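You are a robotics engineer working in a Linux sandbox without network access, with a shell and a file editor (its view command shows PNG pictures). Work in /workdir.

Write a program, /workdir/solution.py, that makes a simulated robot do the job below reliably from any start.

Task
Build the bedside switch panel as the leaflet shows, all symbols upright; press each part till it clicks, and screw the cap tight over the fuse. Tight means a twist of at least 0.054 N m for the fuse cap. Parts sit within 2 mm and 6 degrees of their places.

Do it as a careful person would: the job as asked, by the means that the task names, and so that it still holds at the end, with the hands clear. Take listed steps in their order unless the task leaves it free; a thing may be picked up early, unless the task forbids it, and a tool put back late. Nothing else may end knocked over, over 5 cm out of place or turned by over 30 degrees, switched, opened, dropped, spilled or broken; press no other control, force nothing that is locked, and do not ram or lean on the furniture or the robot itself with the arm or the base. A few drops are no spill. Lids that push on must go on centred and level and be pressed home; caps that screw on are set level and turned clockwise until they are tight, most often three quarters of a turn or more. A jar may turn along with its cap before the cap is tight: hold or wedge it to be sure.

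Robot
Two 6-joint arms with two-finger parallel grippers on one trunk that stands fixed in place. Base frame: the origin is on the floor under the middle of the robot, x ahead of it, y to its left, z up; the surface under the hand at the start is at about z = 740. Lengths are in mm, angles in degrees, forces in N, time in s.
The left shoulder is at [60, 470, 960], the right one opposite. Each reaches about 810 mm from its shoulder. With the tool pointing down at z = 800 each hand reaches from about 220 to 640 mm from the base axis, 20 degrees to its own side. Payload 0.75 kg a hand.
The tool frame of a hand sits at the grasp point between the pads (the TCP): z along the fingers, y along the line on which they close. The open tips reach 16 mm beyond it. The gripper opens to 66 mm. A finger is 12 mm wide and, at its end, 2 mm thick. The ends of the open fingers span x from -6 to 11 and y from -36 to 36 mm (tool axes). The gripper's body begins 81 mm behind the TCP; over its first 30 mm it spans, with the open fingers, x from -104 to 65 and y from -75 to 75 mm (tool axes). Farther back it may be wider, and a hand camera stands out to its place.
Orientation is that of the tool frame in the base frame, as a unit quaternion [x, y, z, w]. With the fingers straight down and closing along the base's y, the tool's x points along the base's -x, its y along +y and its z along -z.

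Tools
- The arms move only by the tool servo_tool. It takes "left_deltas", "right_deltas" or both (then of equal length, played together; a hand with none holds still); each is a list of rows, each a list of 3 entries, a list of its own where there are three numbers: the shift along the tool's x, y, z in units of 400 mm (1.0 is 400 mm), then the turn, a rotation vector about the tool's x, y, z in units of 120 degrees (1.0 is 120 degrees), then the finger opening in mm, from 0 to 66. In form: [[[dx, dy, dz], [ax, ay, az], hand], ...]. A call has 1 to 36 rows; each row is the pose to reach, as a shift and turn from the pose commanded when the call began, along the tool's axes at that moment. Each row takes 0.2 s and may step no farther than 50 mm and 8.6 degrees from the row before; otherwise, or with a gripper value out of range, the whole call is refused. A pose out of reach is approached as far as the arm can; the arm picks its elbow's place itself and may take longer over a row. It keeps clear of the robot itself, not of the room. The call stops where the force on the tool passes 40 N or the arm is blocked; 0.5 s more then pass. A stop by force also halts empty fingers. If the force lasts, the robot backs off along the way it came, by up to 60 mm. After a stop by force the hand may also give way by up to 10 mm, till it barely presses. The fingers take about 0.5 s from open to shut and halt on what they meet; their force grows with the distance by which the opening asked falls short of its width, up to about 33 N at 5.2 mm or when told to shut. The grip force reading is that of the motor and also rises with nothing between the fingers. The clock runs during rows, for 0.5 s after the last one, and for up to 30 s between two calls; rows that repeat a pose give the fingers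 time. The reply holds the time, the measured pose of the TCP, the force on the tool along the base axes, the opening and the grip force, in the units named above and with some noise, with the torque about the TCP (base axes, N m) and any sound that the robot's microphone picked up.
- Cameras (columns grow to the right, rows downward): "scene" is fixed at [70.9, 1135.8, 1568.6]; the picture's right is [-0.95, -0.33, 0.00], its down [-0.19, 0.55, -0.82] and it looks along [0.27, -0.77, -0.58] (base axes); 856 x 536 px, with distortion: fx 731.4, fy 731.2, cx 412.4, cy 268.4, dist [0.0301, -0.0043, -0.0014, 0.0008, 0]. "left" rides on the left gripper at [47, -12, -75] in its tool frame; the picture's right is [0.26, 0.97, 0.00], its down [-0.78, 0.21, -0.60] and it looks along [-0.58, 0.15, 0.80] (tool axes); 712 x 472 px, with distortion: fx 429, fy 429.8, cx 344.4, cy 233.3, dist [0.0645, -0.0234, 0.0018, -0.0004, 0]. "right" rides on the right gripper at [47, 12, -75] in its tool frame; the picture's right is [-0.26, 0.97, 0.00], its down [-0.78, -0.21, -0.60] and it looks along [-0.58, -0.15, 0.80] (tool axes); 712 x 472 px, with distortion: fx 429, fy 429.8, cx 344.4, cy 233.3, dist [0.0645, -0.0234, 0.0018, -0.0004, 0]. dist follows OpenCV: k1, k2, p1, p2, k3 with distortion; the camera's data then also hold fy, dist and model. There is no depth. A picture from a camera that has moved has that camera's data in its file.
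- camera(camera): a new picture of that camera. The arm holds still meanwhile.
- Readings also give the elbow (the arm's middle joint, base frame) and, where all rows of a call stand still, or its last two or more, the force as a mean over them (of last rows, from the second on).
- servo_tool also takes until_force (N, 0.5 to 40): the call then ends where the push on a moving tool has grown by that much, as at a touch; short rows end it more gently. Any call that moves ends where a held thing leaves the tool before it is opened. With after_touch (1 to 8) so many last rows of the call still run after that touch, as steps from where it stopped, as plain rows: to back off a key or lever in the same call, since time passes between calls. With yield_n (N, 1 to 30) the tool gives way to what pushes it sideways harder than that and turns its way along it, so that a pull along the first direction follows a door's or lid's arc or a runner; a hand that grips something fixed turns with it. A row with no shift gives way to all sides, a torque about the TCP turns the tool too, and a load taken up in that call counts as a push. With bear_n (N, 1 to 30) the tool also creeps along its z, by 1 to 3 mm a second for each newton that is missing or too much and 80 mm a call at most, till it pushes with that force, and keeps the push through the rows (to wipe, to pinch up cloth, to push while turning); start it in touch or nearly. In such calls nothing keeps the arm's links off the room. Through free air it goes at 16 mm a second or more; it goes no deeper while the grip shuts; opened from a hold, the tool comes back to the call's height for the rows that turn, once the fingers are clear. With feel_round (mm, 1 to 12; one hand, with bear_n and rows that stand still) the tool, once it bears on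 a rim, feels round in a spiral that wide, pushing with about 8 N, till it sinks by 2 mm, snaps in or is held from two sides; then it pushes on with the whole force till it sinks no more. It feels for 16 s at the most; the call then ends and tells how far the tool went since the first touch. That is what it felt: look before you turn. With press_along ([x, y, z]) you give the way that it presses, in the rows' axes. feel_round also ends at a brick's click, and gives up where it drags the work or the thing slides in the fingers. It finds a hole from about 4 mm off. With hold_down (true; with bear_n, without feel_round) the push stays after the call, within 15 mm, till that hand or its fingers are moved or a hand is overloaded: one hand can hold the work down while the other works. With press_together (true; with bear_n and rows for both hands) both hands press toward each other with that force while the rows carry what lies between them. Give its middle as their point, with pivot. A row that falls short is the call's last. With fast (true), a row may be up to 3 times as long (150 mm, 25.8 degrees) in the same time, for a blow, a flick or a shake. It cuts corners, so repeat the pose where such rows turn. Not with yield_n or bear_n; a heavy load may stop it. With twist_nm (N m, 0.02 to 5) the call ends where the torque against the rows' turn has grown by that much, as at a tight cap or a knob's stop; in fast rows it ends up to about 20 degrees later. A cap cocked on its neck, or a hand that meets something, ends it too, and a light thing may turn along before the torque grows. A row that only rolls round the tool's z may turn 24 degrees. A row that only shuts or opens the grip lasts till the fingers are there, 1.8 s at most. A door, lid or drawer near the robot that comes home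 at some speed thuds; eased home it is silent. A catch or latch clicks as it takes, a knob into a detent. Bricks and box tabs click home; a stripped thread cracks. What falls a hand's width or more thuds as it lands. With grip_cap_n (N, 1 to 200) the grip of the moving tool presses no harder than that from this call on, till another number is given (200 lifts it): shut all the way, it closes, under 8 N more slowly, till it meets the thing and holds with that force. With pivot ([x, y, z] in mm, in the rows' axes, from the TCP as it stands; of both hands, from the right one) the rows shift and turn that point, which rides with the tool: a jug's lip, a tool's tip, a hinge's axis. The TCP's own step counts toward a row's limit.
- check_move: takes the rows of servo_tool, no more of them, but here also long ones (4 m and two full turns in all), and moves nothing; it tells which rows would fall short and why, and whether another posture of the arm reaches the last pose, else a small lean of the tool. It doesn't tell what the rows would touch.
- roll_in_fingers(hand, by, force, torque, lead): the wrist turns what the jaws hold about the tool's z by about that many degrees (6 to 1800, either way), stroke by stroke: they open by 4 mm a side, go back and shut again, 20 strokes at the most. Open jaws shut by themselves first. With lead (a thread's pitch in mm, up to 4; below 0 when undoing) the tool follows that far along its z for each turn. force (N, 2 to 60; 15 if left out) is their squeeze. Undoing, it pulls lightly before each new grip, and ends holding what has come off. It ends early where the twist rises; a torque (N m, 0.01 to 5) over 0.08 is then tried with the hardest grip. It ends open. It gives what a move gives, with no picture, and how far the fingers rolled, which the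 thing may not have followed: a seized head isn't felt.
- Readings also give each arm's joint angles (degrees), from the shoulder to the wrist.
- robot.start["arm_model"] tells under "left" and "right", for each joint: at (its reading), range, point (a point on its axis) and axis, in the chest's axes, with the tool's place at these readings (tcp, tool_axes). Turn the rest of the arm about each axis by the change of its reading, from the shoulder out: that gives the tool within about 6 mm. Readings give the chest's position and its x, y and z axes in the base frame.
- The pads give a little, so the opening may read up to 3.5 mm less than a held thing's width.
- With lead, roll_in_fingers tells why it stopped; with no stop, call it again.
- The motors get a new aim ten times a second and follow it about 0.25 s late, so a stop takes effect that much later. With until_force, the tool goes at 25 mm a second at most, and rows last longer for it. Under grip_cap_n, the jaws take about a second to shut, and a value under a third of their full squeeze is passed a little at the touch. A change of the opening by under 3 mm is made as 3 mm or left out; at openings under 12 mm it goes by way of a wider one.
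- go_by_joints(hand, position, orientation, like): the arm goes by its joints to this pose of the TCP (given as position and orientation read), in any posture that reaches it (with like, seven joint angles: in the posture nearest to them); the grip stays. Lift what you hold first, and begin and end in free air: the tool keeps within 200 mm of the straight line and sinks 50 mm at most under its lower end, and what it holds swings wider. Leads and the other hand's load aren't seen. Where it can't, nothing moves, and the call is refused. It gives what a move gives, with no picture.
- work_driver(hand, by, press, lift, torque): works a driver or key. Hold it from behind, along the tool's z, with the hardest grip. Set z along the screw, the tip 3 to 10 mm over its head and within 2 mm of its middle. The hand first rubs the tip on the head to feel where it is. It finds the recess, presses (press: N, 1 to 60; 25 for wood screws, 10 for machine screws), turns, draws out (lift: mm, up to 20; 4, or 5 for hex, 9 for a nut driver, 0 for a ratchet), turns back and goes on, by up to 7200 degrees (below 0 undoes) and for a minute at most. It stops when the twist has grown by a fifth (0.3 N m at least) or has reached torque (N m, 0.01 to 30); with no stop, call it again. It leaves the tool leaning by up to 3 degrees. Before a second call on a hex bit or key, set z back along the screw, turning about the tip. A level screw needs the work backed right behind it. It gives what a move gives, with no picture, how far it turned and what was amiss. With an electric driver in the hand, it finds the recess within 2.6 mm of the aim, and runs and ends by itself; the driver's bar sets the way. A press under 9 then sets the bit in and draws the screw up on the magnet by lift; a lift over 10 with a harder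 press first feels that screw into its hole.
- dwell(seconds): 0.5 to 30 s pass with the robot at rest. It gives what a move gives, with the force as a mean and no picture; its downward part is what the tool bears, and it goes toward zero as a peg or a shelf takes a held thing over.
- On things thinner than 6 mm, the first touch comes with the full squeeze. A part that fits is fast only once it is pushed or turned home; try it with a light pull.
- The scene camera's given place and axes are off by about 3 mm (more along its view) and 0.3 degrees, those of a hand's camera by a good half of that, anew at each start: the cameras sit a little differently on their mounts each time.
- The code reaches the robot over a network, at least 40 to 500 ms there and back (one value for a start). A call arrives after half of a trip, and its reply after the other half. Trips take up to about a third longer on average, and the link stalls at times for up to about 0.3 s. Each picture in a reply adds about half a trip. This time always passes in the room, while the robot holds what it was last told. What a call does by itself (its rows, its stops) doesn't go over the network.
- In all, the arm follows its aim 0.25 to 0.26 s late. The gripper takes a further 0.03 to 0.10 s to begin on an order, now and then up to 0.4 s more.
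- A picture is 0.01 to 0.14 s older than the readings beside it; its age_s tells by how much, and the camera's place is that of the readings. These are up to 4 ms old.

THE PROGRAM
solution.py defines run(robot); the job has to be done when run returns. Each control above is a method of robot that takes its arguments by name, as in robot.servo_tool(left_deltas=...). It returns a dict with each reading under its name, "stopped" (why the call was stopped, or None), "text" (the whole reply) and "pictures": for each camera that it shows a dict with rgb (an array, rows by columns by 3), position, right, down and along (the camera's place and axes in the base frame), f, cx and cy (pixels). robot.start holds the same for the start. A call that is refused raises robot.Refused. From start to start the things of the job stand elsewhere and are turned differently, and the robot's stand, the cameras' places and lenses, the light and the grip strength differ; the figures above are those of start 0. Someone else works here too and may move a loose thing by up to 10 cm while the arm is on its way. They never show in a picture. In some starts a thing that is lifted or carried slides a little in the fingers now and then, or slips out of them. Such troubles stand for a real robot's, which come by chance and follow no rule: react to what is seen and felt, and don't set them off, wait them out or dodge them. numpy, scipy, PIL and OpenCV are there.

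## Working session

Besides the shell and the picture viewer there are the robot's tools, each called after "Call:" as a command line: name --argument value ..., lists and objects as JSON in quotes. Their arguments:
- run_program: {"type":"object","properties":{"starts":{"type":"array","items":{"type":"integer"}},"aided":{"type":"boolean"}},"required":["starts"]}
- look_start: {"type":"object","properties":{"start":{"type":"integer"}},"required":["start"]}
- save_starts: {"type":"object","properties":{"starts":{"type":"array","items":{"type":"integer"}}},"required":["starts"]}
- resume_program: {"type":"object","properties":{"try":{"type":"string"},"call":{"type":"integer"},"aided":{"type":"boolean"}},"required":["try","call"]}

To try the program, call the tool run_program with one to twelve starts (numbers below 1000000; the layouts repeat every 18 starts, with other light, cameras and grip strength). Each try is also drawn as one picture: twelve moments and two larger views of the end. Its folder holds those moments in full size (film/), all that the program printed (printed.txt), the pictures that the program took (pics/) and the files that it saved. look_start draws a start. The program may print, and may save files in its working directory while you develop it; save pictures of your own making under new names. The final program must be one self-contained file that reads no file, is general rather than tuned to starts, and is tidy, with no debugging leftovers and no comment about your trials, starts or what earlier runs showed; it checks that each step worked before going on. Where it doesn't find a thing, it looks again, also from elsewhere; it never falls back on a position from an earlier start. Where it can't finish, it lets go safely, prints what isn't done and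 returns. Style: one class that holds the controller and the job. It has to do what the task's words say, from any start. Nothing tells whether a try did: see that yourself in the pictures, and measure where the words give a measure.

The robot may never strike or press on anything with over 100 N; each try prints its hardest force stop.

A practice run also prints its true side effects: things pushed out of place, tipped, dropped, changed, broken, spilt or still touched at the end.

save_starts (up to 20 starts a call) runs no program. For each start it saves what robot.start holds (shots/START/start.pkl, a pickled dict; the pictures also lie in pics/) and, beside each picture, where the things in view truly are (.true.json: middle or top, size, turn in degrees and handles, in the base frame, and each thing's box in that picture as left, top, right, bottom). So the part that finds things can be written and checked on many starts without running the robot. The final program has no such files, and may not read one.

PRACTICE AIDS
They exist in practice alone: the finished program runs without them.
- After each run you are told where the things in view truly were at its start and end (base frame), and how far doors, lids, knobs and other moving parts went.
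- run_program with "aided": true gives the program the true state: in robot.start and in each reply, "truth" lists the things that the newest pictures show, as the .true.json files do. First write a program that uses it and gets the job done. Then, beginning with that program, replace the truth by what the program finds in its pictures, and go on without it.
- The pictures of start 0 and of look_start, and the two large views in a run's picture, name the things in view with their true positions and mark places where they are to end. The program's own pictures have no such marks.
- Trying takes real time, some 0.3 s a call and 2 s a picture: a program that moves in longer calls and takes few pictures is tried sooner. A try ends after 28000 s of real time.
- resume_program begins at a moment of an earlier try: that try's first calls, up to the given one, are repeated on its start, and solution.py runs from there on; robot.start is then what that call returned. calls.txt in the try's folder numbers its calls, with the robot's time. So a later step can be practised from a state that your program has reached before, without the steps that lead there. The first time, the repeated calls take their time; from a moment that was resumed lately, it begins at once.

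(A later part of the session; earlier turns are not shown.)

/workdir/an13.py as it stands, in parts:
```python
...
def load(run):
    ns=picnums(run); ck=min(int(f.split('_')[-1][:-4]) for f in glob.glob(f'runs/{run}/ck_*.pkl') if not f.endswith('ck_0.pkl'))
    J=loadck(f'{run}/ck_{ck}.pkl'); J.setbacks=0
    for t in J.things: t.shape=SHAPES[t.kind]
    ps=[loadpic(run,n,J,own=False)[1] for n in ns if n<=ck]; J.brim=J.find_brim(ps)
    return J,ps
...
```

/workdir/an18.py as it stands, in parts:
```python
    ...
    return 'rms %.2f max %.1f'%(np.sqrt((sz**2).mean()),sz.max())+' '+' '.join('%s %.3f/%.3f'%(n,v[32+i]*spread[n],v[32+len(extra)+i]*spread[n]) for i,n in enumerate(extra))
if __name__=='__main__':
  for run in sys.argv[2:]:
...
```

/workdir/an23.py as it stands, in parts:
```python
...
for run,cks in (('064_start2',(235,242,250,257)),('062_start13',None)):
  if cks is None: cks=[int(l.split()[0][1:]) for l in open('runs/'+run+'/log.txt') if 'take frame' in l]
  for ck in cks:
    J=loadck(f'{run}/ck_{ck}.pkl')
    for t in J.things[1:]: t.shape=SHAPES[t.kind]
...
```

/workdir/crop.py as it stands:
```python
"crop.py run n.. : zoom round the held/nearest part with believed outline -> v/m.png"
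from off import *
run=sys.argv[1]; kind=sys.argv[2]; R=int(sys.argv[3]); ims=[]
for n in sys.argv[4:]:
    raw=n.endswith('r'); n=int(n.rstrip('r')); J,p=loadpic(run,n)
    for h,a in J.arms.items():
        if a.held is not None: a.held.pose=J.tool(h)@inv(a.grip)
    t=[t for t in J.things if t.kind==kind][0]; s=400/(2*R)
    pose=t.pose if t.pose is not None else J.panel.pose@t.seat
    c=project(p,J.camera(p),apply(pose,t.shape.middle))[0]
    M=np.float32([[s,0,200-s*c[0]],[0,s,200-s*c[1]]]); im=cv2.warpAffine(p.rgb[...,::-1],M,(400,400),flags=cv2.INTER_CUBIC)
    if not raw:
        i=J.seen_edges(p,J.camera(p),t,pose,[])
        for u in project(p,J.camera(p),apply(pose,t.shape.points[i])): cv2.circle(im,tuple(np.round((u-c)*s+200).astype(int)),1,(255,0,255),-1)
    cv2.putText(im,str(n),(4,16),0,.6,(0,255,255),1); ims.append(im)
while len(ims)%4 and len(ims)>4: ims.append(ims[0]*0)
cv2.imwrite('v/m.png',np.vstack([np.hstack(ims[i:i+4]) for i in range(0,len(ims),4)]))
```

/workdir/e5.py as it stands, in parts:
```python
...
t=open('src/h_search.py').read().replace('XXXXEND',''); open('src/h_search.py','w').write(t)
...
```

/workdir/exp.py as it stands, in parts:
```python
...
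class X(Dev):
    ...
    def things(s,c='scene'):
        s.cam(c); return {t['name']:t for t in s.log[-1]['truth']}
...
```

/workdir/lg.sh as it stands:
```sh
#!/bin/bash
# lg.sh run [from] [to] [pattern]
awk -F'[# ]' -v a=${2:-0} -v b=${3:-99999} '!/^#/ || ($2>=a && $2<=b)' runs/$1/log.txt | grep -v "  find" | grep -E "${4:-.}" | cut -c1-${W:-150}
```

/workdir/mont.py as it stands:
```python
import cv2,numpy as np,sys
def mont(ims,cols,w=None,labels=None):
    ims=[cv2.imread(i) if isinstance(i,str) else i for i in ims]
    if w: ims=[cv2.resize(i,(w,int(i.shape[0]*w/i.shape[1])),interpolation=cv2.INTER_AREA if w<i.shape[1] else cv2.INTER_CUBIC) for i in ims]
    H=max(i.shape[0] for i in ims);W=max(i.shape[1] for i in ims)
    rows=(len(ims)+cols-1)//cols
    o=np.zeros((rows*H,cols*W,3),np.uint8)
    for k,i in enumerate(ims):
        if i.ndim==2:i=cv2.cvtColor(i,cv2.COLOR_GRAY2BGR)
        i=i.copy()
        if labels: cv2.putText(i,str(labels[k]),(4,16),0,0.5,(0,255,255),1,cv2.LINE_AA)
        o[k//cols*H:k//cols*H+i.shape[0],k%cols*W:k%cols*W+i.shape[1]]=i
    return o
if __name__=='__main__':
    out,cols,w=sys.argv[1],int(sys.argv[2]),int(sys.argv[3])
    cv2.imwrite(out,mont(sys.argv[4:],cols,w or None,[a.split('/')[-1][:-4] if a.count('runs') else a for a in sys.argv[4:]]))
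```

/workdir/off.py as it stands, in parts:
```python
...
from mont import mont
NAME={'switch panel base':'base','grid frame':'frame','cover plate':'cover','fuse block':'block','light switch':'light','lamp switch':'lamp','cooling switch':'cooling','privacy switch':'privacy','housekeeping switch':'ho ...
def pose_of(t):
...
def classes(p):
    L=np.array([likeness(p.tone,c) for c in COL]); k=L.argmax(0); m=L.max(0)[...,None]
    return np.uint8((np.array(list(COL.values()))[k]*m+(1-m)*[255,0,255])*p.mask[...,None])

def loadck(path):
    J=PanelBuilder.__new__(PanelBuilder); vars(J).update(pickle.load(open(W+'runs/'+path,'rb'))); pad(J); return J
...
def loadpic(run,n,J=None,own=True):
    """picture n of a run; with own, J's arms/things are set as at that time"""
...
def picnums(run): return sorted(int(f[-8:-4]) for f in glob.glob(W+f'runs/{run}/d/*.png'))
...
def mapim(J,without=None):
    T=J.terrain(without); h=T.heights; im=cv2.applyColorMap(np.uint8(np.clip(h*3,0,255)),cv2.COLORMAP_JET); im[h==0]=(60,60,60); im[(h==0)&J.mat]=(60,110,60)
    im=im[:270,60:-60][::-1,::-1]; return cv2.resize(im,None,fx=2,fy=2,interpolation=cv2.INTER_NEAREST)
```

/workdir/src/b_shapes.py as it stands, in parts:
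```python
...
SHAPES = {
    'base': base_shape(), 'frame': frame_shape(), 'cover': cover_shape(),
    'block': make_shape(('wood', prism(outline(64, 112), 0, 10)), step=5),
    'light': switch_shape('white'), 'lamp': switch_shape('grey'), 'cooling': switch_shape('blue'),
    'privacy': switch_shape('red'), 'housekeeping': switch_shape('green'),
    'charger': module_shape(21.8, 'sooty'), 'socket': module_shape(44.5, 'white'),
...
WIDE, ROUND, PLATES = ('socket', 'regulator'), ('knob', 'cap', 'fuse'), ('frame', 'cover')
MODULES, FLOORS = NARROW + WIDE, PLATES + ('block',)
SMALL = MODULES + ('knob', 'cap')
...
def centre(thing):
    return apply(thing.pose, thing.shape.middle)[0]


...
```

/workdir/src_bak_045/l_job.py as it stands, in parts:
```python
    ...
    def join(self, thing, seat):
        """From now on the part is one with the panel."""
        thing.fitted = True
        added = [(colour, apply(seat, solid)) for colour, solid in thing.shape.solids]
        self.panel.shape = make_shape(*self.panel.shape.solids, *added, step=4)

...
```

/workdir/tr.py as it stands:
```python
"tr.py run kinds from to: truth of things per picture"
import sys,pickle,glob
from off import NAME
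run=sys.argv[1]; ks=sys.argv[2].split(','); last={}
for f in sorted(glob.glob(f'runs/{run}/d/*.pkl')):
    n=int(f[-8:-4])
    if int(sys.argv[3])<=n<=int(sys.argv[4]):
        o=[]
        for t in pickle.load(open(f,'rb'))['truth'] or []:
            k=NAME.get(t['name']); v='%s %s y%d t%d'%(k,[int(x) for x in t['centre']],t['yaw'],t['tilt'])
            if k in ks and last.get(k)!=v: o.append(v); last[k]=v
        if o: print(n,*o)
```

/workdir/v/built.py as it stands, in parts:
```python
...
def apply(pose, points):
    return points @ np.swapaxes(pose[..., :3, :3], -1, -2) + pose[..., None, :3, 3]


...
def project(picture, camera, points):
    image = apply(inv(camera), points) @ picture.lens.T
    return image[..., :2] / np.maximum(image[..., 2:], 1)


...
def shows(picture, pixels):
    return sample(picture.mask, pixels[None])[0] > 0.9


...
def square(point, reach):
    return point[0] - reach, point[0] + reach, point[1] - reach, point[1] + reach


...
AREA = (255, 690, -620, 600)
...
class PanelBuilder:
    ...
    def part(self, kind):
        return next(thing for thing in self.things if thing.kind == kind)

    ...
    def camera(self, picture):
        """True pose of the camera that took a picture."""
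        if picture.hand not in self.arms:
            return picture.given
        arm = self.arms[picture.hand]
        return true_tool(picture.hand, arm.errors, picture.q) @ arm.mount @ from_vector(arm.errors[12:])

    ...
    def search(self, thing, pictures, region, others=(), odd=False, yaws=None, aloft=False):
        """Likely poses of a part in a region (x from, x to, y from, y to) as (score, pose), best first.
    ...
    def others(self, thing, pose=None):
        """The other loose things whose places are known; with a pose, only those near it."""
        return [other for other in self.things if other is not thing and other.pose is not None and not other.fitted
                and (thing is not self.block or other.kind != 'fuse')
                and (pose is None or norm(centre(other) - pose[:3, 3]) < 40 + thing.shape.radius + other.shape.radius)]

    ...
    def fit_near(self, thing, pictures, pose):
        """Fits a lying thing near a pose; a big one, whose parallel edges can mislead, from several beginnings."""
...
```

```bash
cd /workdir && W=190 ./lg.sh 066_start7 60 326 | grep -v slide; python3 tr.py 066_start7 cooling,base 0 330
```

```text
#63   observe knob True 0.76/175 [556.4 -332.9 10.0] y3.3 t0.0 known moved 0.0 3.5 | true knob d=[14.4 -0.9 0.5] y-112 t0 z750.0
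#67   observe cap False 0.43/158 [563.6 -218.0 8.8] y151.6 t90.0  moved 0.0 0.0 | true cap d=[14.0 -0.5 0.8] y-115 t88 z735.0
#72   observe cap True 0.57/139 [586.1 248.4 8.8] y130.5 t90.0  moved 0.2 1.8 | true frame d=[26.3 57.2 3.8] y130 t0 z740.0
#72 ==== base real 329 sim 152
#72 berth [395.0 -45.0 0.0] y-90.0 t0.0
#72   drag right [-17.3 -72.0 51.4] -> [395.9 -40.6 0.0] y-86.5 t0.0
#72   plan charger right lean 0 q [38.0 42.0 85.0 -1.0 57.0 135.0] -> [442.3 -244.9 9.5] y100.0 t86.0 1.1s
#75   observe charger True 0.78/115 [453.0 -148.9 9.5] y82.8 t86.0  moved 0.6 0.3 | true charger d=[14.0 -0.1 -0.5] y83 t86 z739.0
#84   hold charger w 43.7 0.71/90 [-0.1 0.0 0.5 -0.2 -0.9 0.9] | true charger d=[15.1 -0.2 -0.1] y101 t87 z761.0
#88   drag right [-17.3 -72.0 51.4] -> [395.9 -40.6 0.0] y-86.5 t0.0
#88 ==== take housekeeping real 356 sim 183
#88   plan housekeeping right lean 0 q [44.0 49.0 72.0 -1.0 63.0 -77.0] -> [463.0 -303.0 9.5] y80.0 t86.0 0.9s
#90   observe housekeeping True 0.70/153 [425.8 -82.6 9.5] y121.4 t86.0 known moved 1.4 0.5 | true housekeeping d=[13.8 0.7 -0.3] y121 t86 z739.0
#97   hold housekeeping w 43.7 0.74/127 [0.9 0.8 -0.2 0.6 0.5 0.4] | true housekeeping d=[15.6 0.2 1.5] y83 t86 z761.0
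#102   drag right [-17.3 -72.0 51.4] -> [395.9 -40.6 0.0] y-86.5 t0.0
#102 ==== take socket real 375 sim 204
#102   plan socket right lean 10 q [56.0 40.0 86.0 7.0 49.0 -36.0] -> [520.0 -260.0 0.0] y-160.0 t0.0 0.9s
#104   observe socket True 0.78/121 [336.9 -35.6 0.0] y-91.9 t0.0 known moved 1.4 0.2 | true socket d=[13.9 0.4 0.4] y-92 t0 z740.0
#111   hold socket w 43.9 0.78/106 [0.9 0.8 0.1 -0.3 0.3 0.2] | true socket d=[15.4 -0.3 0.7] y-161 t0 z760.0
#115   drag right [-17.3 -72.0 51.4] -> [395.9 -40.6 0.0] y-86.5 t0.0
#115 ==== take privacy real 392 sim 221
#115   plan privacy right lean 21 q [44.0 51.0 70.0 23.0 55.0 -75.0] -> [508.0 -438.0 9.5] y80.0 t86.0 0.8s
#117   observe privacy True 0.72/163 [415.6 -6.7 9.5] y106.5 t86.0 known moved 1.0 0.0 | true privacy d=[13.5 0.7 -0.3] y106 t86 z739.0
#126   hold privacy w 43.7 0.83/129 [-0.3 1.2 -0.0 0.7 1.4 0.8] | true privacy d=[16.2 -1.5 0.5] y79 t86 z758.0
#130   drag right [-17.3 -72.0 51.4] -> [395.9 -40.6 0.0] y-86.5 t0.0
#130 ==== take base real 412 sim 243
#130   drag right [-17.3 -72.0 51.4] -> [395.9 -40.6 0.0] y-86.5 t0.0
#132   observe base True 0.83/125 [642.5 -88.2 -0.0] y-88.7 t0.0  moved 30.7 0.9 | true base d=[14.0 0.8 -0.0] y-89 t0 z740.0
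#132   drag right [30.9 -72.0 53.2] -> [401.2 -71.6 0.0] y-110.1 t0.0
#134   observe base True 0.90/185 [642.1 -91.8 -0.0] y-88.5 t0.0  moved 3.6 0.3 | true base d=[13.6 -2.8 -0.0] y-89 t0 z740.0
#149   observe base True 0.85/499 [398.1 -69.2 0.0] y-111.8 t0.0  moved 4.0 1.7 | true base d=[13.6 -1.0 0.0] y-112 t0 z740.0
#149 berth [410.0 15.0 0.0] y-90.0 t0.0
#149   drag right [97.0 8.1 53.2] -> [436.0 13.7 0.0] y-105.4 t0.0
#149 ==== take lamp real 443 sim 271
#149   plan lamp left lean 0 q [47.0 46.0 77.0 1.0 60.0 147.0] -> [416.3 255.9 9.5] y20.0 t86.0 1.2s
#152   observe lamp True 0.59/152 [400.9 120.2 9.5] y98.2 t86.0 known moved 0.7 0.1 | true lamp d=[13.4 -1.0 -0.3] y98 t86 z739.0
#161   hold lamp w 43.7 0.64/117 [0.7 0.6 0.3 -0.4 1.6 0.7] | true lamp d=[12.8 -1.2 0.9] y22 t87 z761.0
#165   drag right [97.0 8.1 53.2] -> [436.0 13.7 0.0] y-105.4 t0.0
#165 ==== take light real 467 sim 301
#165   plan light left lean 0 q [54.0 39.0 91.0 1.0 53.0 -29.0] -> [353.3 216.1 9.5] y40.0 t86.0 1.2s
#167   observe light True 0.68/133 [328.0 118.3 9.5] y94.9 t86.0  moved 1.1 0.4 | true light d=[12.4 -2.0 -0.3] y95 t86 z739.0
#173   hold light w 43.7 0.32/104 [1.0 1.4 -6.7 0.0 16.9 -0.2] | true light d=[7.2 -4.1 -7.6] y34 t86 z758.0
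#178   drag right [82.9 72.0 53.2] -> [409.7 14.8 -0.0] y-89.8 t0.0
#178 ==== take base real 483 sim 320
#178   drag right [82.9 72.0 53.2] -> [409.7 14.8 -0.0] y-89.8 t0.0
#181   observe base True 0.89/216 [398.3 -68.0 0.0] y-111.7 t0.0  moved 1.2 0.1 | true base d=[13.9 0.2 0.0] y-112 t0 z740.0
#195   observe base True 0.88/496 [410.3 12.1 -0.0] y-89.6 t0.0  moved 2.7 0.2 | true base d=[12.8 -0.9 -0.0] y-90 t0 z740.0
#195 berth [395.0 30.0 0.0] y-90.0 t0.0
#195   drag left [-78.0 -72.0 54.0] -> [395.0 30.0 0.0] y-90.0 t0.0
#195 ==== take base real 516 sim 351
#195   drag left [-78.0 -72.0 54.0] -> [395.0 30.0 0.0] y-90.0 t0.0
#198   observe base True 0.75/369 [409.7 11.8 -0.0] y-89.8 t0.0  moved 0.6 0.2 | true base d=[12.2 -1.2 -0.0] y-90 t0 z740.0
#205     heard: thud
#212   observe base True 0.80/447 [396.1 30.6 0.0] y-89.9 t0.0  moved 1.3 0.1 | true base d=[12.6 -1.4 0.0] y-90 t0 z740.0
#212 berth [395.0 30.0 0.0] y-90.0 t0.0
#229 calibrate 4 share 1.00 ['[396.4 31.5 0.0] y-89.8 t0.0']
#229 ==== frame real 580 sim 417
#229   plan cap left lean 0 q [23.0 62.0 45.0 1.0 77.0 65.0] -> [469.5 265.0 8.8] y-0.0 t90.0 5.7s
#232   observe cap True 0.62/59 [587.5 247.3 8.8] y131.2 t90.0  moved 1.9 0.6 | true frame d=[27.8 56.1 3.8] y130 t0 z740.0
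#238   observe cap True 0.47/187 [571.4 265.0 8.8] y130.3 t90.0  moved 24.0 0.9 | true frame d=[11.6 73.8 3.8] y130 t0 z740.0
#238 !! SETBACK <run_path>.Setback: there is no way to take it
#244   observe cap True 0.54/194 [598.7 233.8 8.8] y-49.8 t90.0 known moved 41.5 180.0 | true frame d=[26.6 57.0 3.8] y130 t0 z740.0
#244   plan cap left lean 0 q [23.0 62.0 45.0 1.0 77.0 65.0] -> [469.5 265.0 8.8] y-0.0 t90.0 5.9s
#244 ==== take cap real 628 sim 459
#244   plan cap left lean 0 q [23.0 62.0 45.0 1.0 77.0 65.0] -> [469.5 265.0 8.8] y-0.0 t90.0 5.7s
#246   observe cap True 0.65/58 [600.1 232.6 8.8] y-49.1 t90.0 known moved 1.8 0.7 | true frame d=[27.9 55.8 3.8] y130 t0 z740.0
#252 !! SETBACK <run_path>.Setback: the fingers missed it
#252 ==== take cap real 647 sim 481
#252   plan cap left lean 0 q [23.0 62.0 43.0 1.0 78.0 66.0] -> [469.5 265.0 8.8] y-0.0 t90.0 5.8s
#254   observe cap True 0.75/77 [600.2 230.9 8.8] y-49.4 t90.0 known moved 1.7 180.0 | true frame d=[27.0 55.1 3.8] y130 t0 z740.0
#254   plan cap left lean 0 q [23.0 63.0 43.0 1.0 78.0 66.0] -> [469.5 265.0 8.8] y-0.0 t90.0 5.9s
#262 !! SETBACK <run_path>.Setback: the fingers missed it
#262 ==== take cap real 672 sim 503
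#262   plan cap left lean 0 q [23.0 63.0 43.0 1.0 78.0 -114.0] -> [469.5 265.0 8.8] y-0.0 t90.0 6.6s
#264   observe cap False 0.57/57 [600.2 230.9 8.8] y-49.4 t90.0 known moved 0.0 0.0 | true frame d=[26.0 56.1 3.8] y130 t0 z740.0
#274   observe cap False 0.39/138 [606.8 128.4 8.8] y39.1 t90.0  moved 0.0 0.0 | true frame d=[31.5 -59.6 3.8] y130 t0 z740.0
#278   observe cap False 0.39/137 [618.9 210.4 8.8] y129.2 t90.0  moved 0.0 0.0 | true frame d=[56.9 21.0 3.8] y130 t0 z740.0
#282   observe cap False 0.25/157 [559.3 100.0 18.8] y-79.8 t90.0  moved 0.0 0.0 | true frame d=[-10.4 -72.6 13.8] y130 t0 z740.0
#286   observe cap True 0.52/151 [520.9 218.0 8.8] y130.1 t90.0  moved 29.5 179.7 | true frame d=[-41.0 28.7 3.8] y130 t0 z740.0
#286 !! SETBACK <run_path>.Setback: there is no way to take it
#292   observe cap False 0.33/209 [520.9 218.0 8.8] y130.1 t90.0  moved 0.0 0.0 | true frame d=[-41.0 28.7 3.8] y130 t0 z740.0
#302   observe cap False 0.48/115 [590.6 116.4 8.8] y41.9 t90.0  moved 0.0 0.0 | true frame d=[15.5 -71.9 3.8] y130 t0 z740.0
#306   observe cap True 0.53/134 [574.6 263.1 8.8] y129.6 t90.0  moved 1.3 0.3 | true frame d=[12.6 73.8 3.8] y130 t0 z740.0
#306 ==== take frame real 758 sim 585
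#306   plan frame left lean 0 q [28.0 63.0 43.0 1.0 78.0 -19.0] -> None 0.6s
#308   observe frame True 0.84/379 [581.1 181.8 -0.0] y129.9 t0.0  moved 3.8 0.9 | true frame d=[13.1 -0.2 0.4] y130 t0 z740.0
#319 !! SETBACK <run_path>.Setback: the fingers missed it
#319 ==== take frame real 776 sim 608
#319   plan frame left lean 12 q [28.0 58.0 54.0 6.0 61.0 157.0] -> None 1.0s
#321   observe frame True 0.80/342 [587.2 179.9 -0.0] y130.2 t0.0  moved 6.4 0.3 | true frame d=[13.2 0.9 0.4] y130 t0 z740.0
#321   plan frame left lean 12 q [28.0 60.0 50.0 6.0 62.0 157.0] -> None 0.6s
#326 ==== insert frame real 786 sim 621
3 base [600, -77, 766] y-88 t0 cooling [332, 31, 751] y0 t86
65 base [619, -85, 766] y-89 t0
67 base [628, -89, 766] y-89 t0
147 base [384, -68, 766] y-112 t0 cooling [315, 40, 751] y-22 t86
193 base [397, 13, 766] y-90 t0 cooling [293, 48, 751] y0 t86
210 base [383, 32, 766] y-90 t0 cooling [217, 51, 11] y37 t86
```

```bash
cd /workdir && cat > an26.py <<'E'
from off import *
import sys
for ck in sys.argv[1:]:
    J=loadck(ck)
    print(ck,[(t.kind,None if t.pose is None else centre(t).round().astype(int).tolist()) for t in J.things])
cv2.imwrite('v/map.png',mapim(J))
E
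python3 an26.py 066_start7/ck_72.pkl 066_start7/ck_178.pkl; ls runs/066_start7/d | head -70 | grep png | tr '\n' ' '; python3 crop.py 066_start7 cap 70 65 67 67r 70 72 232 246 254r
```

```text
066_start7/ck_72.pkl [('base', [613, -77, 766]), ('block', [391, -427, 745]), ('frame', [579, 185, 745]), ('light', [363, -323, 751]), ('light', [330, 102, 751]), ('lamp', [403, 104, 751]), ('cooling', [283, 326, 757]), ('regulator', [344, -211, 761]), ('socket', [336, -37, 755]), ('charger', [451, -165, 751]), ('privacy', [420, -24, 751]), ('housekeeping', [435, -99, 751]), ('holder', [402, 180, 751]), ('cover', [621, -340, 745]), ('fuse', [433, -413, 757]), ('cap', [592, 241, 749]), ('knob', [556, -333, 758])]
066_start7/ck_178.pkl [('base', [398, -69, 766]), ('block', [391, -427, 745]), ('frame', [579, 185, 745]), ('light', [363, -323, 751]), ('light', [339, 205, 751]), ('lamp', [400, 249, 751]), ('cooling', [283, 326, 757]), ('regulator', [344, -211, 761]), ('socket', [520, -259, 755]), ('charger', [446, -259, 751]), ('privacy', [506, -455, 751]), ('housekeeping', [461, -320, 751]), ('holder', [402, 180, 751]), ('cover', [621, -340, 745]), ('fuse', [433, -413, 757]), ('cap', [592, 241, 749]), ('knob', [556, -333, 758])]
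0003.png 0005.png 0007.png 0009.png 0011.png 0013.png 0015.png 0017.png 0019.png 0022.png 0024.png 0026.png 0028.png 0030.png 0032.png 0034.png 0036.png 0038.png 0040.png 0042.png 0044.png 0046.png 0048.png 0051.png 0053.png 0055.png 0057.png 0059.png 0061.png 0063.png 0065.png 0067.png 0070.png 0072.png 0075.png 
```

View /workdir/v/m.png

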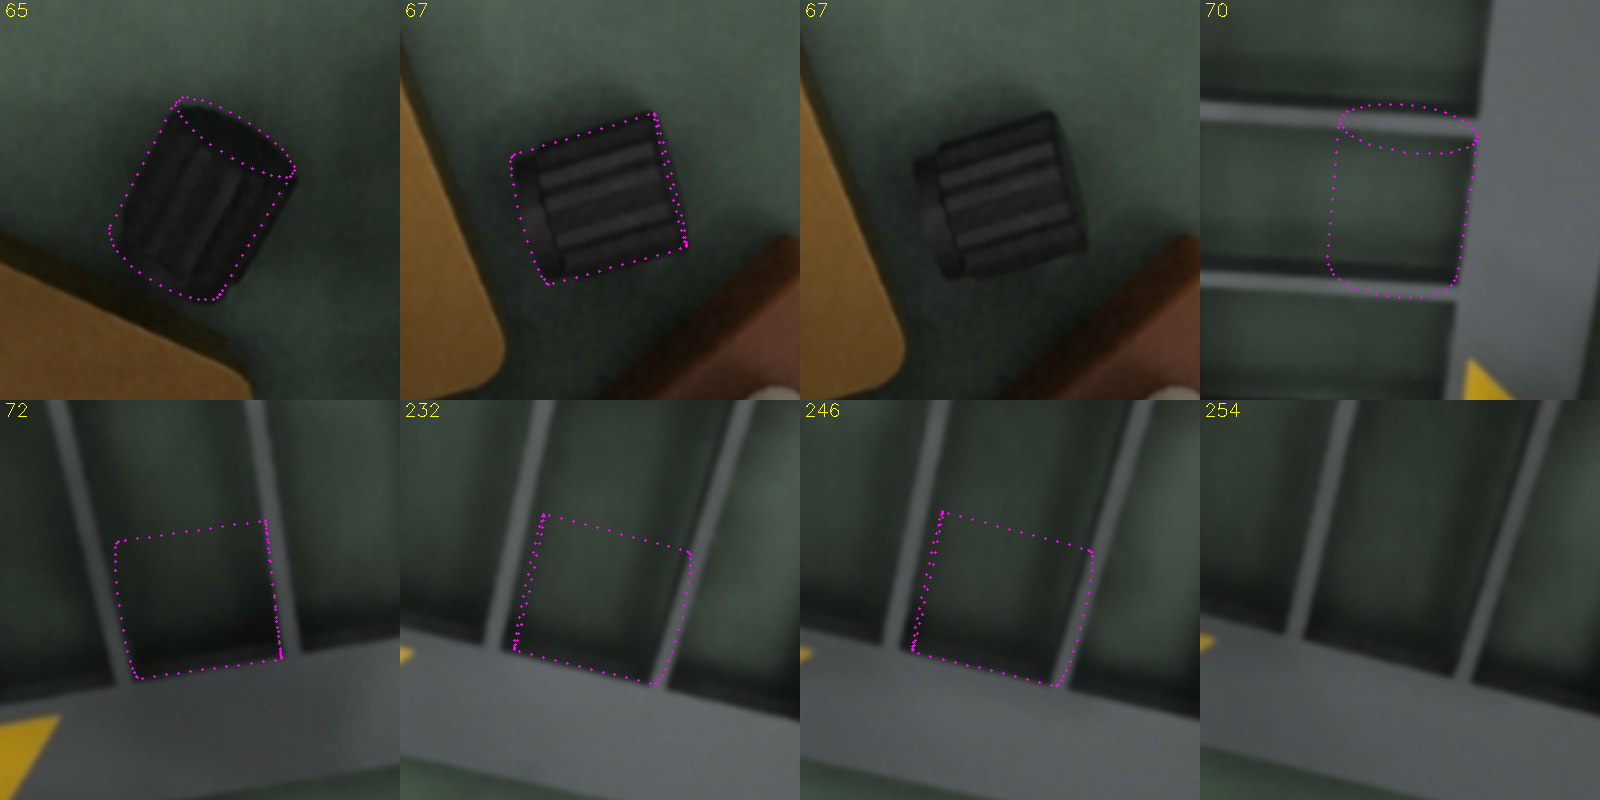

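View /workdir/v/map.png

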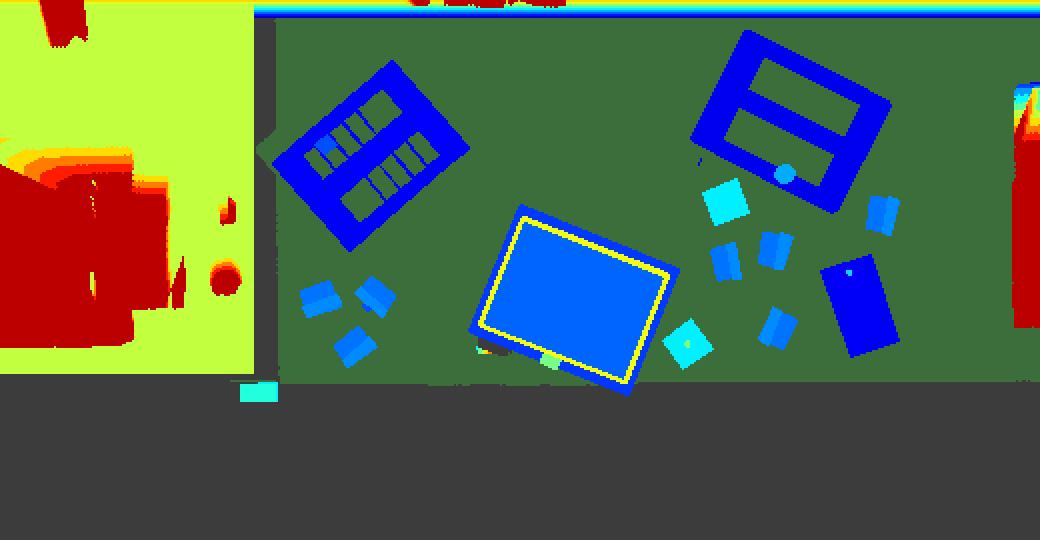

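```bash
cd /workdir && sed -n 1,72p src/c_optics.py; cat src/e_look.py
```

```text
# ---------------------------------------------------------------- pictures

FINGER = [np.array([(-7, 0.8, 16), (8, 0.8, 16), (-7, 3, 16), (8, 3, 16), (-21, 4, -55), (21, 5, -42), (-21, 20, -55),
                    (21, 26, -42)]),
          np.array([(18.5 + x, y, z - 53.5) for x, z in circle(10.7) for y in (6, 36)])]
# Against the mat: log of red over green, of blue over green, range of log brightness, share that glare may wash out.
TONES = {'mat': (0, 0, -0.7, 0.4, 0), 'dark': (0.16, 0.14, -0.7, 0, 0), 'sooty': (0.16, 0.14, -1.5, 0, 0),
         'black': (0.17, 0.12, -1.8, -0.4, 0), 'slate': (0.13, 0.16, -0.1, 0.4, 0), 'grey': (0.16, 0.14, 0.15, 0.55, 0),
         'steel': (0.17, 0.08, -0.2, 1.5, 0), 'white': (0.21, 0.05, 0.45, 1.5, 0.7), 'cream': (0.22, 0.02, 0, 1.5, 0.7),
         'pale': (0.21, 0.04, 0.3, 0.65, 0), 'gold': (0.48, -0.54, -0.6, 0.2, 0.2),
         'wood': (0.45, -0.29, -0.2, 0.5, 0.2), 'brown': (0.64, -0.27, -1, 0, 0.2), 'red': (1.5, 0, -0.6, 0.4, 0.7),
         'yellow': (0.37, -1.45, 0, 0.8, 0.7), 'green': (-0.78, -0.47, -0.5, 0.2, 0.6), 'blue': (-0.55, 0.62, -0.3, 0.5, 0.6)}
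# How far a fit may shift and turn a shape, along and about x, y and z.
FLAT, NEAR, FREE = np.array([[20, 20, 0.01, 0.01, 0.01, 20], [4, 4, 2, 0.3, 0.3, 2], [20] * 6])
HELD, PINCHED = np.array([[2, 2, 2, 5, 5, 5], [0.7, 1, 0.3, 0.5, 5, 0.5]])


def project(picture, camera, points):
    image = apply(inv(camera), points) @ picture.lens.T
    return image[..., :2] / np.maximum(image[..., 2:], 1)


def sample(image, pixels):
    pixels = np.float32(np.clip(pixels, -99, 9999))
    return np.float32(cv2.remap(image, pixels[..., 0], pixels[..., 1], cv2.INTER_LINEAR))


def shows(picture, pixels):
    return sample(picture.mask, pixels[None])[0] > 0.9


def blur(image, sigma):
    return cv2.GaussianBlur(image, (0, 0), sigma)


def given_camera(shot):
    pose = shift(*shot['position'])
    pose[:3, :3] = Rotation.from_matrix(np.transpose([shot['right'], shot['down'], shot['along']])).as_matrix()
    return pose


def tones(rgb):
    """Hue and brightness of each pixel against those of the green mat near it."""
    red, green, blue = np.moveaxis(np.log(blur(rgb, 0.8) + 6), -1, 0)
    tone = np.dstack([red - green, blue - green, (red + green + blue) / 3])
    few = tone[4::8, 4::8]
    greenish = (abs(few[..., 0] + few[..., 1] + 0.32) < 0.13) & (abs(few[..., 0] - few[..., 1] + 0.07) < 0.25)
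    usual = np.median(np.vstack([few[greenish & (few[..., 2] > 3.7)], [(-0.19, -0.12, 4.65)] * 20]), 0)
    weight = np.float32(likeness(few - usual, 'mat'))[..., None]
    near = (blur((few - usual) * weight, 10) / (blur(weight, 10)[..., None] + 0.05))
    return np.float32(tone - usual - cv2.resize(near, tone.shape[1::-1]))


def likeness(tone, colour, shade=0.0):
    """From 0 to 1: how well tones suit a colour; shade allows for darker faces."""
    red, blue, low, high, wash = TONES[colour]
    gap, fade = tone[..., :2] - np.float32([red, blue]), np.float32([0.17 - red, 0.1 - blue])
    if wash:
        gap = (gap - np.clip(gap @ fade / (fade @ fade), 0, wash)[..., None] * fade) / (1 + wash)
    excess = tone[..., 2] - np.clip(tone[..., 2], low - shade, high)
    return np.exp(-200 * (gap[..., 0] ** 2 + gap[..., 1] ** 2) - 35 * excess ** 2)


def square(point, reach):
    return point[0] - reach, point[0] + reach, point[1] - reach, point[1] + reach


# ---------------------------------------------------------------- the work area

AREA = (255, 690, -620, 600)
MAP_X, MAP_Y = np.arange(100, 900, 2.5), np.arange(-800, 800, 2.5)
SURVEY = [(340, 0), (570, 10), (590, 180), (340, 130), (340, 260), (590, 350), (340, 390), (340, 520), (580, 510)]
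    # ------------------------------------------------------------ pictures

    def camera(self, picture):
        """True pose of the camera that took a picture."""
        if picture.hand not in self.arms:
            return picture.given
        arm = self.arms[picture.hand]
        return true_tool(picture.hand, arm.errors, picture.q) @ arm.mount @ from_vector(arm.errors[12:])

    def snap(self, hand):
        return self.develop(hand, self.robot.camera(camera=hand)['pictures'][hand])

    def develop(self, hand, shot):
        """A picture freed of distortion, with a mask of what the fingers leave to be seen."""
        lens = np.array([[shot['f'], 0, shot['cx']], [0, shot['fy'], shot['cy']], [0, 0, 1]])
        rgb = cv2.undistort(np.float32(shot['rgb']) + 1, lens, np.array(shot['dist']))
        tone = np.float16(tones(rgb))
        picture = Record(hand=hand, lens=lens, rgb=np.uint8(blur(rgb, 0.6) * 0.996), tone=tone, given=given_camera(shot))
        packed = cache(lambda colour: cv2.dilate(np.uint8(255 * likeness(np.float32(tone), colour)), np.ones((3, 3))))
        picture.likes = lambda colour: packed(colour) / np.float32(255)
        picture.mask = cv2.erode(np.float32(rgb[..., 0] > 0.99), np.ones((9, 9)), borderValue=0)
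        if hand in self.arms:
            arm = self.arms[hand]
            picture.q = inverse(hand, picture.given @ inv(arm.mount))
            for solid, side in product(FINGER, (-1, 1)):
                corners = project(picture, arm.mount @ from_vector(arm.errors[12:]),
                                  (solid + arm.width / 2 * Y) * [1, side, 1])
                cv2.fillConvexPoly(picture.mask, cv2.convexHull(np.int32(corners)), 0)
            if not arm.held:
                picture.mask = cv2.erode(picture.mask, np.ones((21, 21)))
        return picture

    def look(self, hand, point, distance, bearing=None, lean=-10):
        """A picture of a point from about this distance, bearing and lean; None if the arm can't take one."""
        arm = self.arms[hand]
        bearings, leans = (grid.ravel() for grid in np.meshgrid(np.arange(0, 360, 15), np.arange(-30, 31, 10)))
        sight = apply(arm.mount, np.array([0, -0.25, 0.97]) * distance)[0]
        poses = tool_at(point, bearings, leans) @ shift(*(TIP * Z - sight))
        cost = self.effort(hand, poses, 66, self.terrain(), 20) + abs(leans - lean) / 30
        cost += abs(self.angles(hand, poses) - arm.q).sum(-1) / 300 if bearing is None \
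            else abs(wrap(bearings - bearing)) / 40
        if not np.isfinite(cost).any():
            return None
        self.travel(hand, poses[np.nanargmin(cost)], 66)
        picture = self.snap(hand)
        if arm.held:
            picture.mask *= 1 - self.covered(picture, [arm.held])
        return picture

    def survey(self, hand, skew=0):
        """Pictures of a hand's half of the table."""
        side = SIDE[hand]
        pictures = [self.look(hand, [x, side * y, TABLE], 340, 180 + side * (skew - (470 - y) / 12)) for x, y in SURVEY]
        return [picture for picture in pictures if picture]

    def views(self, hand, point, distance, turns):
        """Pictures of a point from several sides, given as turns from the way that the arm comes, and leans."""
        way = shoulder(hand) - point
        pictures = [self.look(hand, point, distance, np.degrees(np.arctan2(way[1], way[0])) + angle, lean)
                    for angle, lean in turns]
        return [picture for picture in pictures if picture]
```

```bash
cd /workdir && cat > an27.py <<'E'
from off import *
run='066_start7'
J=loadck(run+'/ck_72.pkl')
for t in J.things[1:]: t.shape=SHAPES[t.kind]
ns=[n for n in picnums(run) if n<=59]
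ps=[loadpic(run,n,J,False)[1] for n in ns]
for t in J.parts:
    if t.kind in SMALL: t.pose=None
t=J.part('cooling')
for s,p in J.search(t,ps,AREA,J.others(t))[:6]:
    f=J.fit_near(t,ps,p); print('%.2f'%s,apply(p,t.shape.middle)[0].round(),round(p[2,2],1),'%.2f/%d'%(f.share,f.count))
ims=[]
for p in ps:
    c=project(p,J.camera(p),np.array([[346,31,752.]]))[0]
    if shows(p,c[None])[0]:
        M=np.float32([[3,0,100-3*c[0]],[0,3,100-3*c[1]]]); a=cv2.warpAffine(p.rgb[...,::-1],M,(200,200),flags=cv2.INTER_CUBIC); cv2.putText(a,str(p.n),(4,16),0,.6,(0,255,255),1)
        ims.append(np.vstack([a,cv2.warpAffine(classes(p),M,(200,200))]))
cv2.imwrite('v/m.png',np.hstack(ims[:8]))
E
python3 an27.py
```

```text
0.89 [346.  30. 751.] 0.1 0.62/552
0.69 [331.  30. 757.] 1.0 0.30/560
0.42 [ 452. -168.  751.] 0.1 0.61/714
0.41 [404. 103. 751.] 0.1 0.70/563
0.41 [285. 373. 757.] 1.0 0.00/0
0.41 [282. 327. 757.] 1.0 0.85/23
```

View /workdir/v/m.png

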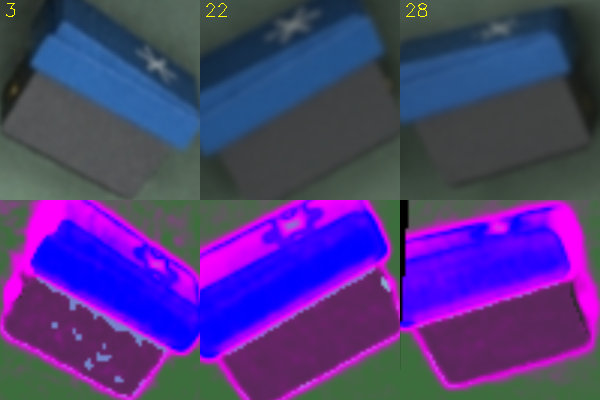

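```bash
cd /workdir && ls -d runs/0[456]*_start* | while read d; do n=$(ls $d/d/*.png 2>/dev/null | wc -l); [ -f $d/ck_0.pkl ] && echo -n "${d#runs/}:$n "; done; df -h /workdir | tail -1; du -sh runs
```

```text
043_start0:71 043_start10:307 043_start3:28 043_start8:30 045_start0:111 045_start10:144 045_start3:113 045_start8:130 046_start14:62 046_start4:235 046_start6:511 046_start7:129 054_start1:394 054_start2:161 054_start5:159 054_start9:116 055_start1:121 055_start11:119 055_start12:153 055_start9:321 062_start13:121 062_start15:63 062_start16:166 062_start17:141 064_start15:140 064_start17:146 064_start2:141 064_start3:134 066_start15:152 066_start4:142 066_start6:146 066_start7:488 /dev/vda        252G   12G   70G  15% /
9.7G	runs
```

```bash
cd /workdir && cat > an28.py <<'E'
"candidates (score, share, count, true?) of small things in survey and near pictures"
from off import *
import re,sys
RUNS='045_start0 055_start1 064_start2 064_start3 066_start4 054_start5 066_start6 066_start7 045_start8 055_start9 045_start10 055_start11 055_start12 062_start13 046_start14 066_start15 062_start16 064_start17'.split()
def setup(run):
    ck=[int(l.split()[0][1:]) for l in open(W+'runs/'+run+'/log.txt') if '==== base' in l][0]
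    J=loadck(f'{run}/ck_{ck}.pkl'); J.brim=getattr(J,'brim',250)
    for t in J.things[1:]: t.shape=SHAPES[t.kind]
    ps=[loadpic(run,n,J,False)[1] for n in picnums(run) if n<=ck]
    tr=[]
    for p in ps:
        for x in p.truth or []:
            if x['name'] in NAME and not any(o['name']==x['name'] and norm(np.subtract(o['centre'],x['centre']))<8 for o in tr): tr.append(x)
    b=[x for x in tr if x['name']=='grid frame'][0]; off=centre(J.part('frame'))-b['centre']
    return J,ps,tr,off
def istrue(t,pose,tr,off): return any(NAME[x['name']]==t.kind and norm((apply(pose,t.shape.middle)[0]-off-x['centre'])[:2])<9 for x in tr)
if __name__=='__main__':
  out=[]
  for run in RUNS[int(sys.argv[1])::2]:
    J,ps,tr,off=setup(run); far=[p for p in ps if p.n<=59]
    for t in J.parts:
        if t.kind in SMALL and t.pose is not None and not istrue(t,t.pose,tr,off): print(run,'WRONG',t.kind)
    for t in [t for t in J.parts if t.kind in SMALL]:
        keep=[o.pose for o in J.parts]
        if t.kind in MODULES:
            for o in J.parts:
                if o.kind in SMALL: o.pose=None
        for s,p in J.search(t,far,AREA,J.others(t))[:7]:
            f=J.fit_near(t,far,p); out.append((run,'far',t.kind,s,f.share,f.count,istrue(t,f.pose,tr,off),f.pose))
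        for o,k in zip(J.parts,keep): o.pose=k
    print(run,flush=True)
  pickle.dump(out,open('v/cand%s.pkl'%sys.argv[1],'wb'))
E
export OMP_NUM_THREADS=1; (python3 an28.py 0 > v/a0.txt 2>&1 &) ; timeout 570 python3 an28.py 1 > v/a1.txt 2>&1; cat v/a0.txt v/a1.txt
```

```text
045_start0
064_start2
066_start4
066_start6
045_start8
045_start10
055_start12
046_start14 WRONG light
046_start14 WRONG lamp
046_start14 WRONG cooling
046_start14
062_start16
055_start1
064_start3
054_start5
066_start7 WRONG cooling
066_start7 WRONG cap
066_start7
055_start9
055_start11
062_start13
066_start15
064_start17
```

```bash
cd /workdir && sleep 20; cat > an29.py <<'E'
import pickle,numpy as np
D=sum([pickle.load(open('v/cand%d.pkl'%k,'rb')) for k in (0,1)],[])
import collections
G=collections.defaultdict(list)
for d in D: G[d[0],d[2]].append(d)
def test(name,m):
    res=collections.defaultdict(list)
    for (run,kind),ds in G.items():
        T=[m(*d[3:6]) for d in ds if d[6]]; F=[m(*d[3:6]) for d in ds if not d[6]]
        res[kind].append(max(T,default=-1)-max(F,default=0))
    print(name,' '.join('%s %.2f/%d'%(k[:4],np.sort(v)[1],(np.array(v)<0).sum()) for k,v in res.items()))
test('now   ',lambda s,e,c:s+2*e*(c>10))
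test('shrink',lambda s,e,c:s+2*e*c/(c+40))
test('2s+2e ',lambda s,e,c:2*s+2*e*c/(c+40))
test('2s+1e ',lambda s,e,c:2*s+e*c/(c+40))
for kind in ('cap','knob'):
  for (run,k),ds in G.items():
    if k==kind: print(kind,run[4:],'T',['%.2f %.2f/%d'%d[3:6] for d in ds if d[6]][:2],'F',['%.2f %.2f/%d'%d[3:6] for d in sorted(ds,key=lambda d:-d[3]-d[4]) if not d[6]][:2])
for kind in sorted({k for _,k in G}):
    T=np.array([max([d[3:5] for d in ds if d[6]],key=sum,default=(0,0)) for (r,k),ds in G.items() if k==kind]); print(kind,'score',np.sort(T[:,0])[:4].round(2),'share',np.sort(T[:,1])[:4].round(2))
E
python3 an29.py
```

```text
now    ligh 0.16/1 lamp -0.13/3 cool 0.02/1 regu 0.07/1 sock -0.42/10 char 0.43/0 priv 0.20/0 hous 0.15/0 hold 0.26/0 cap 0.88/0 knob 0.78/0
shrink ligh 0.16/1 lamp -0.10/3 cool 0.06/0 regu 0.03/0 sock -0.39/10 char 0.44/0 priv 0.24/0 hous 0.23/0 hold 0.24/0 cap 0.65/0 knob 0.86/0
2s+2e  ligh 0.27/1 lamp 0.12/0 cool 0.40/0 regu -0.01/2 sock -0.59/10 char 0.58/0 priv 0.73/0 hous 0.74/0 hold 0.64/0 cap 1.08/0 knob 1.00/0
2s+1e  ligh 0.23/0 lamp 0.24/0 cool 0.54/0 regu -0.02/2 sock -0.49/11 char 0.35/0 priv 0.70/0 hous 0.71/0 hold 0.73/0 cap 0.85/0 knob 0.54/0
cap start0 T ['0.95 0.74/158', '0.83 0.42/165'] F ['0.53 0.50/795', '0.50 0.36/720']
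cap start2 T ['0.91 0.87/460', '0.82 0.44/482'] F ['0.43 0.89/6', '0.43 0.55/684']
cap start4 T ['0.89 0.42/206', '0.88 0.78/208'] F ['0.57 0.35/161', '0.56 0.27/143']
cap start6 T ['0.95 0.90/208', '0.82 0.45/218'] F ['0.48 0.45/538', '0.55 0.34/280']
cap start8 T ['0.88 0.88/209', '0.75 0.48/217'] F ['0.45 0.42/594', '0.45 0.28/248']
cap start10 T ['0.93 0.93/297', '0.81 0.43/304'] F ['0.44 0.58/679', '0.46 0.25/32']
cap start12 T ['0.86 0.87/365', '0.81 0.46/384'] F ['0.52 0.51/649', '0.50 0.33/759']
cap start14 T ['0.85 0.74/713', '0.77 0.42/678'] F ['0.57 0.44/703', '0.58 0.31/327']
cap start16 T ['0.93 0.80/293', '0.83 0.41/302'] F ['0.45 0.37/652', '0.45 0.22/325']
cap start1 T ['0.94 0.92/183', '0.82 0.45/178'] F ['0.47 0.56/676', '0.51 0.51/562']
cap start3 T ['0.94 0.94/186', '0.84 0.53/176'] F ['0.54 0.43/271', '0.55 0.36/283']
cap start5 T ['0.89 0.80/285', '0.84 0.41/289'] F ['0.57 0.37/174', '0.60 0.32/176']
cap start7 T ['0.84 0.62/483', '0.77 0.42/495'] F ['0.49 0.47/599', '0.51 0.38/572']
cap start9 T ['0.91 0.85/585', '0.83 0.40/598'] F ['0.53 0.50/728', '0.51 0.46/725']
cap start11 T ['0.95 0.95/156', '0.83 0.46/158'] F ['0.47 0.53/630', '0.47 0.50/630']
cap start13 T ['0.92 0.91/462', '0.81 0.37/462'] F ['0.48 0.53/720', '0.48 0.33/783']
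cap start15 T ['0.86 0.68/768', '0.80 0.42/781'] F ['0.47 0.40/675', '0.49 0.35/163']
cap start17 T ['0.93 0.89/387', '0.84 0.47/391'] F ['0.49 0.28/884', '0.50 0.18/393']
knob start0 T ['0.98 0.97/276', '0.92 0.48/277'] F ['0.64 0.46/101', '0.70 0.40/335']
knob start2 T ['0.94 0.95/399', '0.90 0.50/388'] F ['0.58 0.54/130', '0.62 0.47/161']
knob start4 T ['0.96 0.85/205', '0.94 0.38/196'] F ['0.69 0.20/675', '0.67 0.20/983']
knob start6 T ['0.84 0.75/472', '0.79 0.27/445'] F ['0.80 0.24/632', '0.81 0.23/723']
knob start8 T ['0.91 0.80/934', '0.85 0.25/936'] F ['0.74 0.42/94', '0.76 0.38/93']
knob start10 T ['0.91 0.87/835', '0.87 0.36/794'] F ['0.90 0.25/104', '0.83 0.23/894']
knob start12 T ['0.90 0.92/406', '0.82 0.33/399'] F ['0.61 0.42/122', '0.61 0.31/881']
knob start14 T ['0.97 0.80/280', '0.89 0.32/281'] F ['0.60 0.50/132', '0.60 0.40/154']
knob start16 T ['0.86 0.77/391', '0.78 0.35/412'] F ['0.79 0.14/671', '0.76 0.14/844']
knob start1 T ['0.78 0.89/295', '0.76 0.35/307'] F ['0.60 0.47/131', '0.64 0.41/157']
knob start3 T ['0.80 0.44/670', '0.79 0.44/744'] F ['0.62 0.61/144', '0.64 0.57/124']
knob start5 T ['0.93 0.87/922', '0.88 0.37/918'] F ['0.71 0.16/810', '0.61 0.22/794']
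knob start7 T ['0.87 0.82/573', '0.81 0.34/596'] F ['0.61 0.56/127', '0.63 0.53/114']
knob start9 T ['0.94 0.94/425', '0.90 0.39/435'] F ['0.67 0.51/92', '0.70 0.41/94']
knob start11 T ['0.96 0.90/238', '0.94 0.36/228'] F ['0.76 0.60/140', '0.81 0.19/94']
knob start13 T ['0.95 0.94/405', '0.91 0.48/383'] F ['0.73 0.44/92', '0.70 0.45/94']
knob start15 T ['0.92 0.82/695', '0.85 0.33/690'] F ['0.64 0.57/92', '0.70 0.42/94']
knob start17 T ['0.83 0.80/183', '0.82 0.43/159'] F ['0.83 0.22/828', '0.83 0.19/990']
cap score [0.84 0.85 0.86 0.86] share [0.62 0.68 0.74 0.74]
charger score [0.85 0.85 0.85 0.86] share [0.43 0.64 0.73 0.78]
cooling score [0.73 0.74 0.76 0.8 ] share [0.56 0.62 0.67 0.68]
holder score [0.71 0.81 0.83 0.83] share [0.72 0.78 0.79 0.8 ]
housekeeping score [0.77 0.84 0.89 0.89] share [0.67 0.67 0.69 0.72]
knob score [0.77 0.78 0.83 0.84] share [0.75 0.77 0.8  0.8 ]
lamp score [0.86 0.88 0.88 0.88] share [0.58 0.63 0.65 0.66]
light score [0.89 0.89 0.9  0.91] share [0.72 0.72 0.74 0.75]
privacy score [0.83 0.85 0.86 0.88] share [0.65 0.67 0.68 0.69]
regulator score [0.81 0.85 0.87 0.87] share [0.75 0.75 0.83 0.83]
socket score [0.58 0.7  0.83 0.84] share [0.62 0.64 0.73 0.74]
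```

```bash
cd /workdir && cat > an30.py <<'E'
"near pictures: true and false candidates"
from off import *
from an28 import RUNS
import re,sys
out=[]
for run in RUNS[int(sys.argv[1])::2]:
    nums=picnums(run); J0=loadck([f'{run}/ck_{l.split()[0][1:]}.pkl' for l in open(W+'runs/'+run+'/log.txt') if '==== base' in l][0]); seen={}
    for l in open(W+'runs/'+run+'/log.txt'):
        m=re.match(r'#(\d+) +observe (\w+) (True|False).*true (\w+) d=\[(\S+) (\S+) (\S+)\]',l)
        if not m or m[2] not in SMALL or m[2]!=m[4] or norm([float(m[5]),float(m[6])])>18: continue
        n,kind=int(m[1]),m[2]; seen[kind]=seen.get(kind,0)+1
        if seen[kind]>(3 if kind in ROUND else 1): continue
        J,p=loadpic(run,n); J.brim=getattr(J0,'brim',250); ps=[p]
        if n<70: ps.append(loadpic(run,n-2,J,False)[1])
        x=[x for x in p.truth if NAME.get(x['name'])==kind]
        t=min([t for t in J.parts if t.kind==kind and t.pose is not None and not t.fitted],key=lambda t:min(norm(centre(t)-y['centre']) for y in x),default=None)
        if t is None: continue
        c=centre(t); x=min(x,key=lambda y:norm(c-y['centre'])); tc=np.add(x['centre'],[float(m[5]),float(m[6]),0])
        for s,pose in J.search(t,ps,square(c,90 if kind in ROUND else 22),J.others(t))[:6]:
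            f=J.fit_near(t,ps,pose); ok=norm((apply(f.pose,t.shape.middle)[0]-tc)[:2])<5
            out.append((run,n,kind,s,f.share,f.count,ok,(abs(f.pose[2,2])<.5)==(60<x['tilt']<120)))
    print(run,flush=True)
pickle.dump(out,open('v/near%s.pkl'%sys.argv[1],'wb'))
E
export OMP_NUM_THREADS=1; (python3 an30.py 0 > v/a0.txt 2>&1 &) ; timeout 570 python3 an30.py 1 > v/a1.txt 2>&1; sleep 15; tail -n 3 v/a0.txt v/a1.txt
cat > an31.py <<'E'
import pickle,numpy as np,collections
D=sum([pickle.load(open('v/near%d.pkl'%k,'rb')) for k in (0,1)],[])
G=collections.defaultdict(list)
for d in D: G[d[:3]].append(d)
for kinds in (['cap'],['knob'],'light lamp cooling regulator socket charger privacy housekeeping holder'.split()):
    T=[];F=[];W=[]
    for k,ds in G.items():
        if k[2] not in kinds: continue
        t=max([d for d in ds if d[6] and d[7]],key=lambda d:d[3]+d[4],default=k+(0,0,0)); T.append(t)
        F+=[d for d in ds if not d[6]]
        W+=[(d[3]+d[4]-t[3]-t[4],d[3]+2*d[4]-t[3]-2*t[4],k) for d in ds if d[6] and not d[7]]
    f=lambda d:'%s#%d%s %.2f %.2f/%d'%(d[0][9:],d[1],d[2][:3],*d[3:6])
    print(kinds[0],len(T),'\n T',[f(d) for d in sorted(T,key=lambda d:d[3]+d[4])[:8]],'\n Ts',[f(d) for d in sorted(T,key=lambda d:d[3])[:5]],'\n F',[f(d) for d in sorted(F,key=lambda d:-d[3]-d[4]*d[5]/(d[5]+20))[:8]],'\n W',[(round(float(a),2),round(float(b),2),k) for a,b,k in sorted(W)[::-1][:5]])
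E
python3 an31.py
```

```text
==> v/a0.txt <==
    e=pickle.load(open(W+f'runs/{run}/d/{n:04d}.pkl','rb'))
                  ~~~~^^^^^^^^^^^^^^^^^^^^^^^^^^^^^^^^^^^^
FileNotFoundError: [Errno 2] No such file or directory: '/workdir/runs/045_start0/d/0060.pkl'

==> v/a1.txt <==
    e=pickle.load(open(W+f'runs/{run}/d/{n:04d}.pkl','rb'))
                  ~~~~^^^^^^^^^^^^^^^^^^^^^^^^^^^^^^^^^^^^
FileNotFoundError: [Errno 2] No such file or directory: '/workdir/runs/054_start5/d/0060.pkl'Traceback (most recent call last):
  File "/workdir/an31.py", line 2, in <module>
    D=sum([pickle.load(open('v/near%d.pkl'%k,'rb')) for k in (0,1)],[])
                       ~~~~^^^^^^^^^^^^^^^^^^^^^^^
FileNotFoundError: [Errno 2] No such file or directory: 'v/near0.pkl'
```

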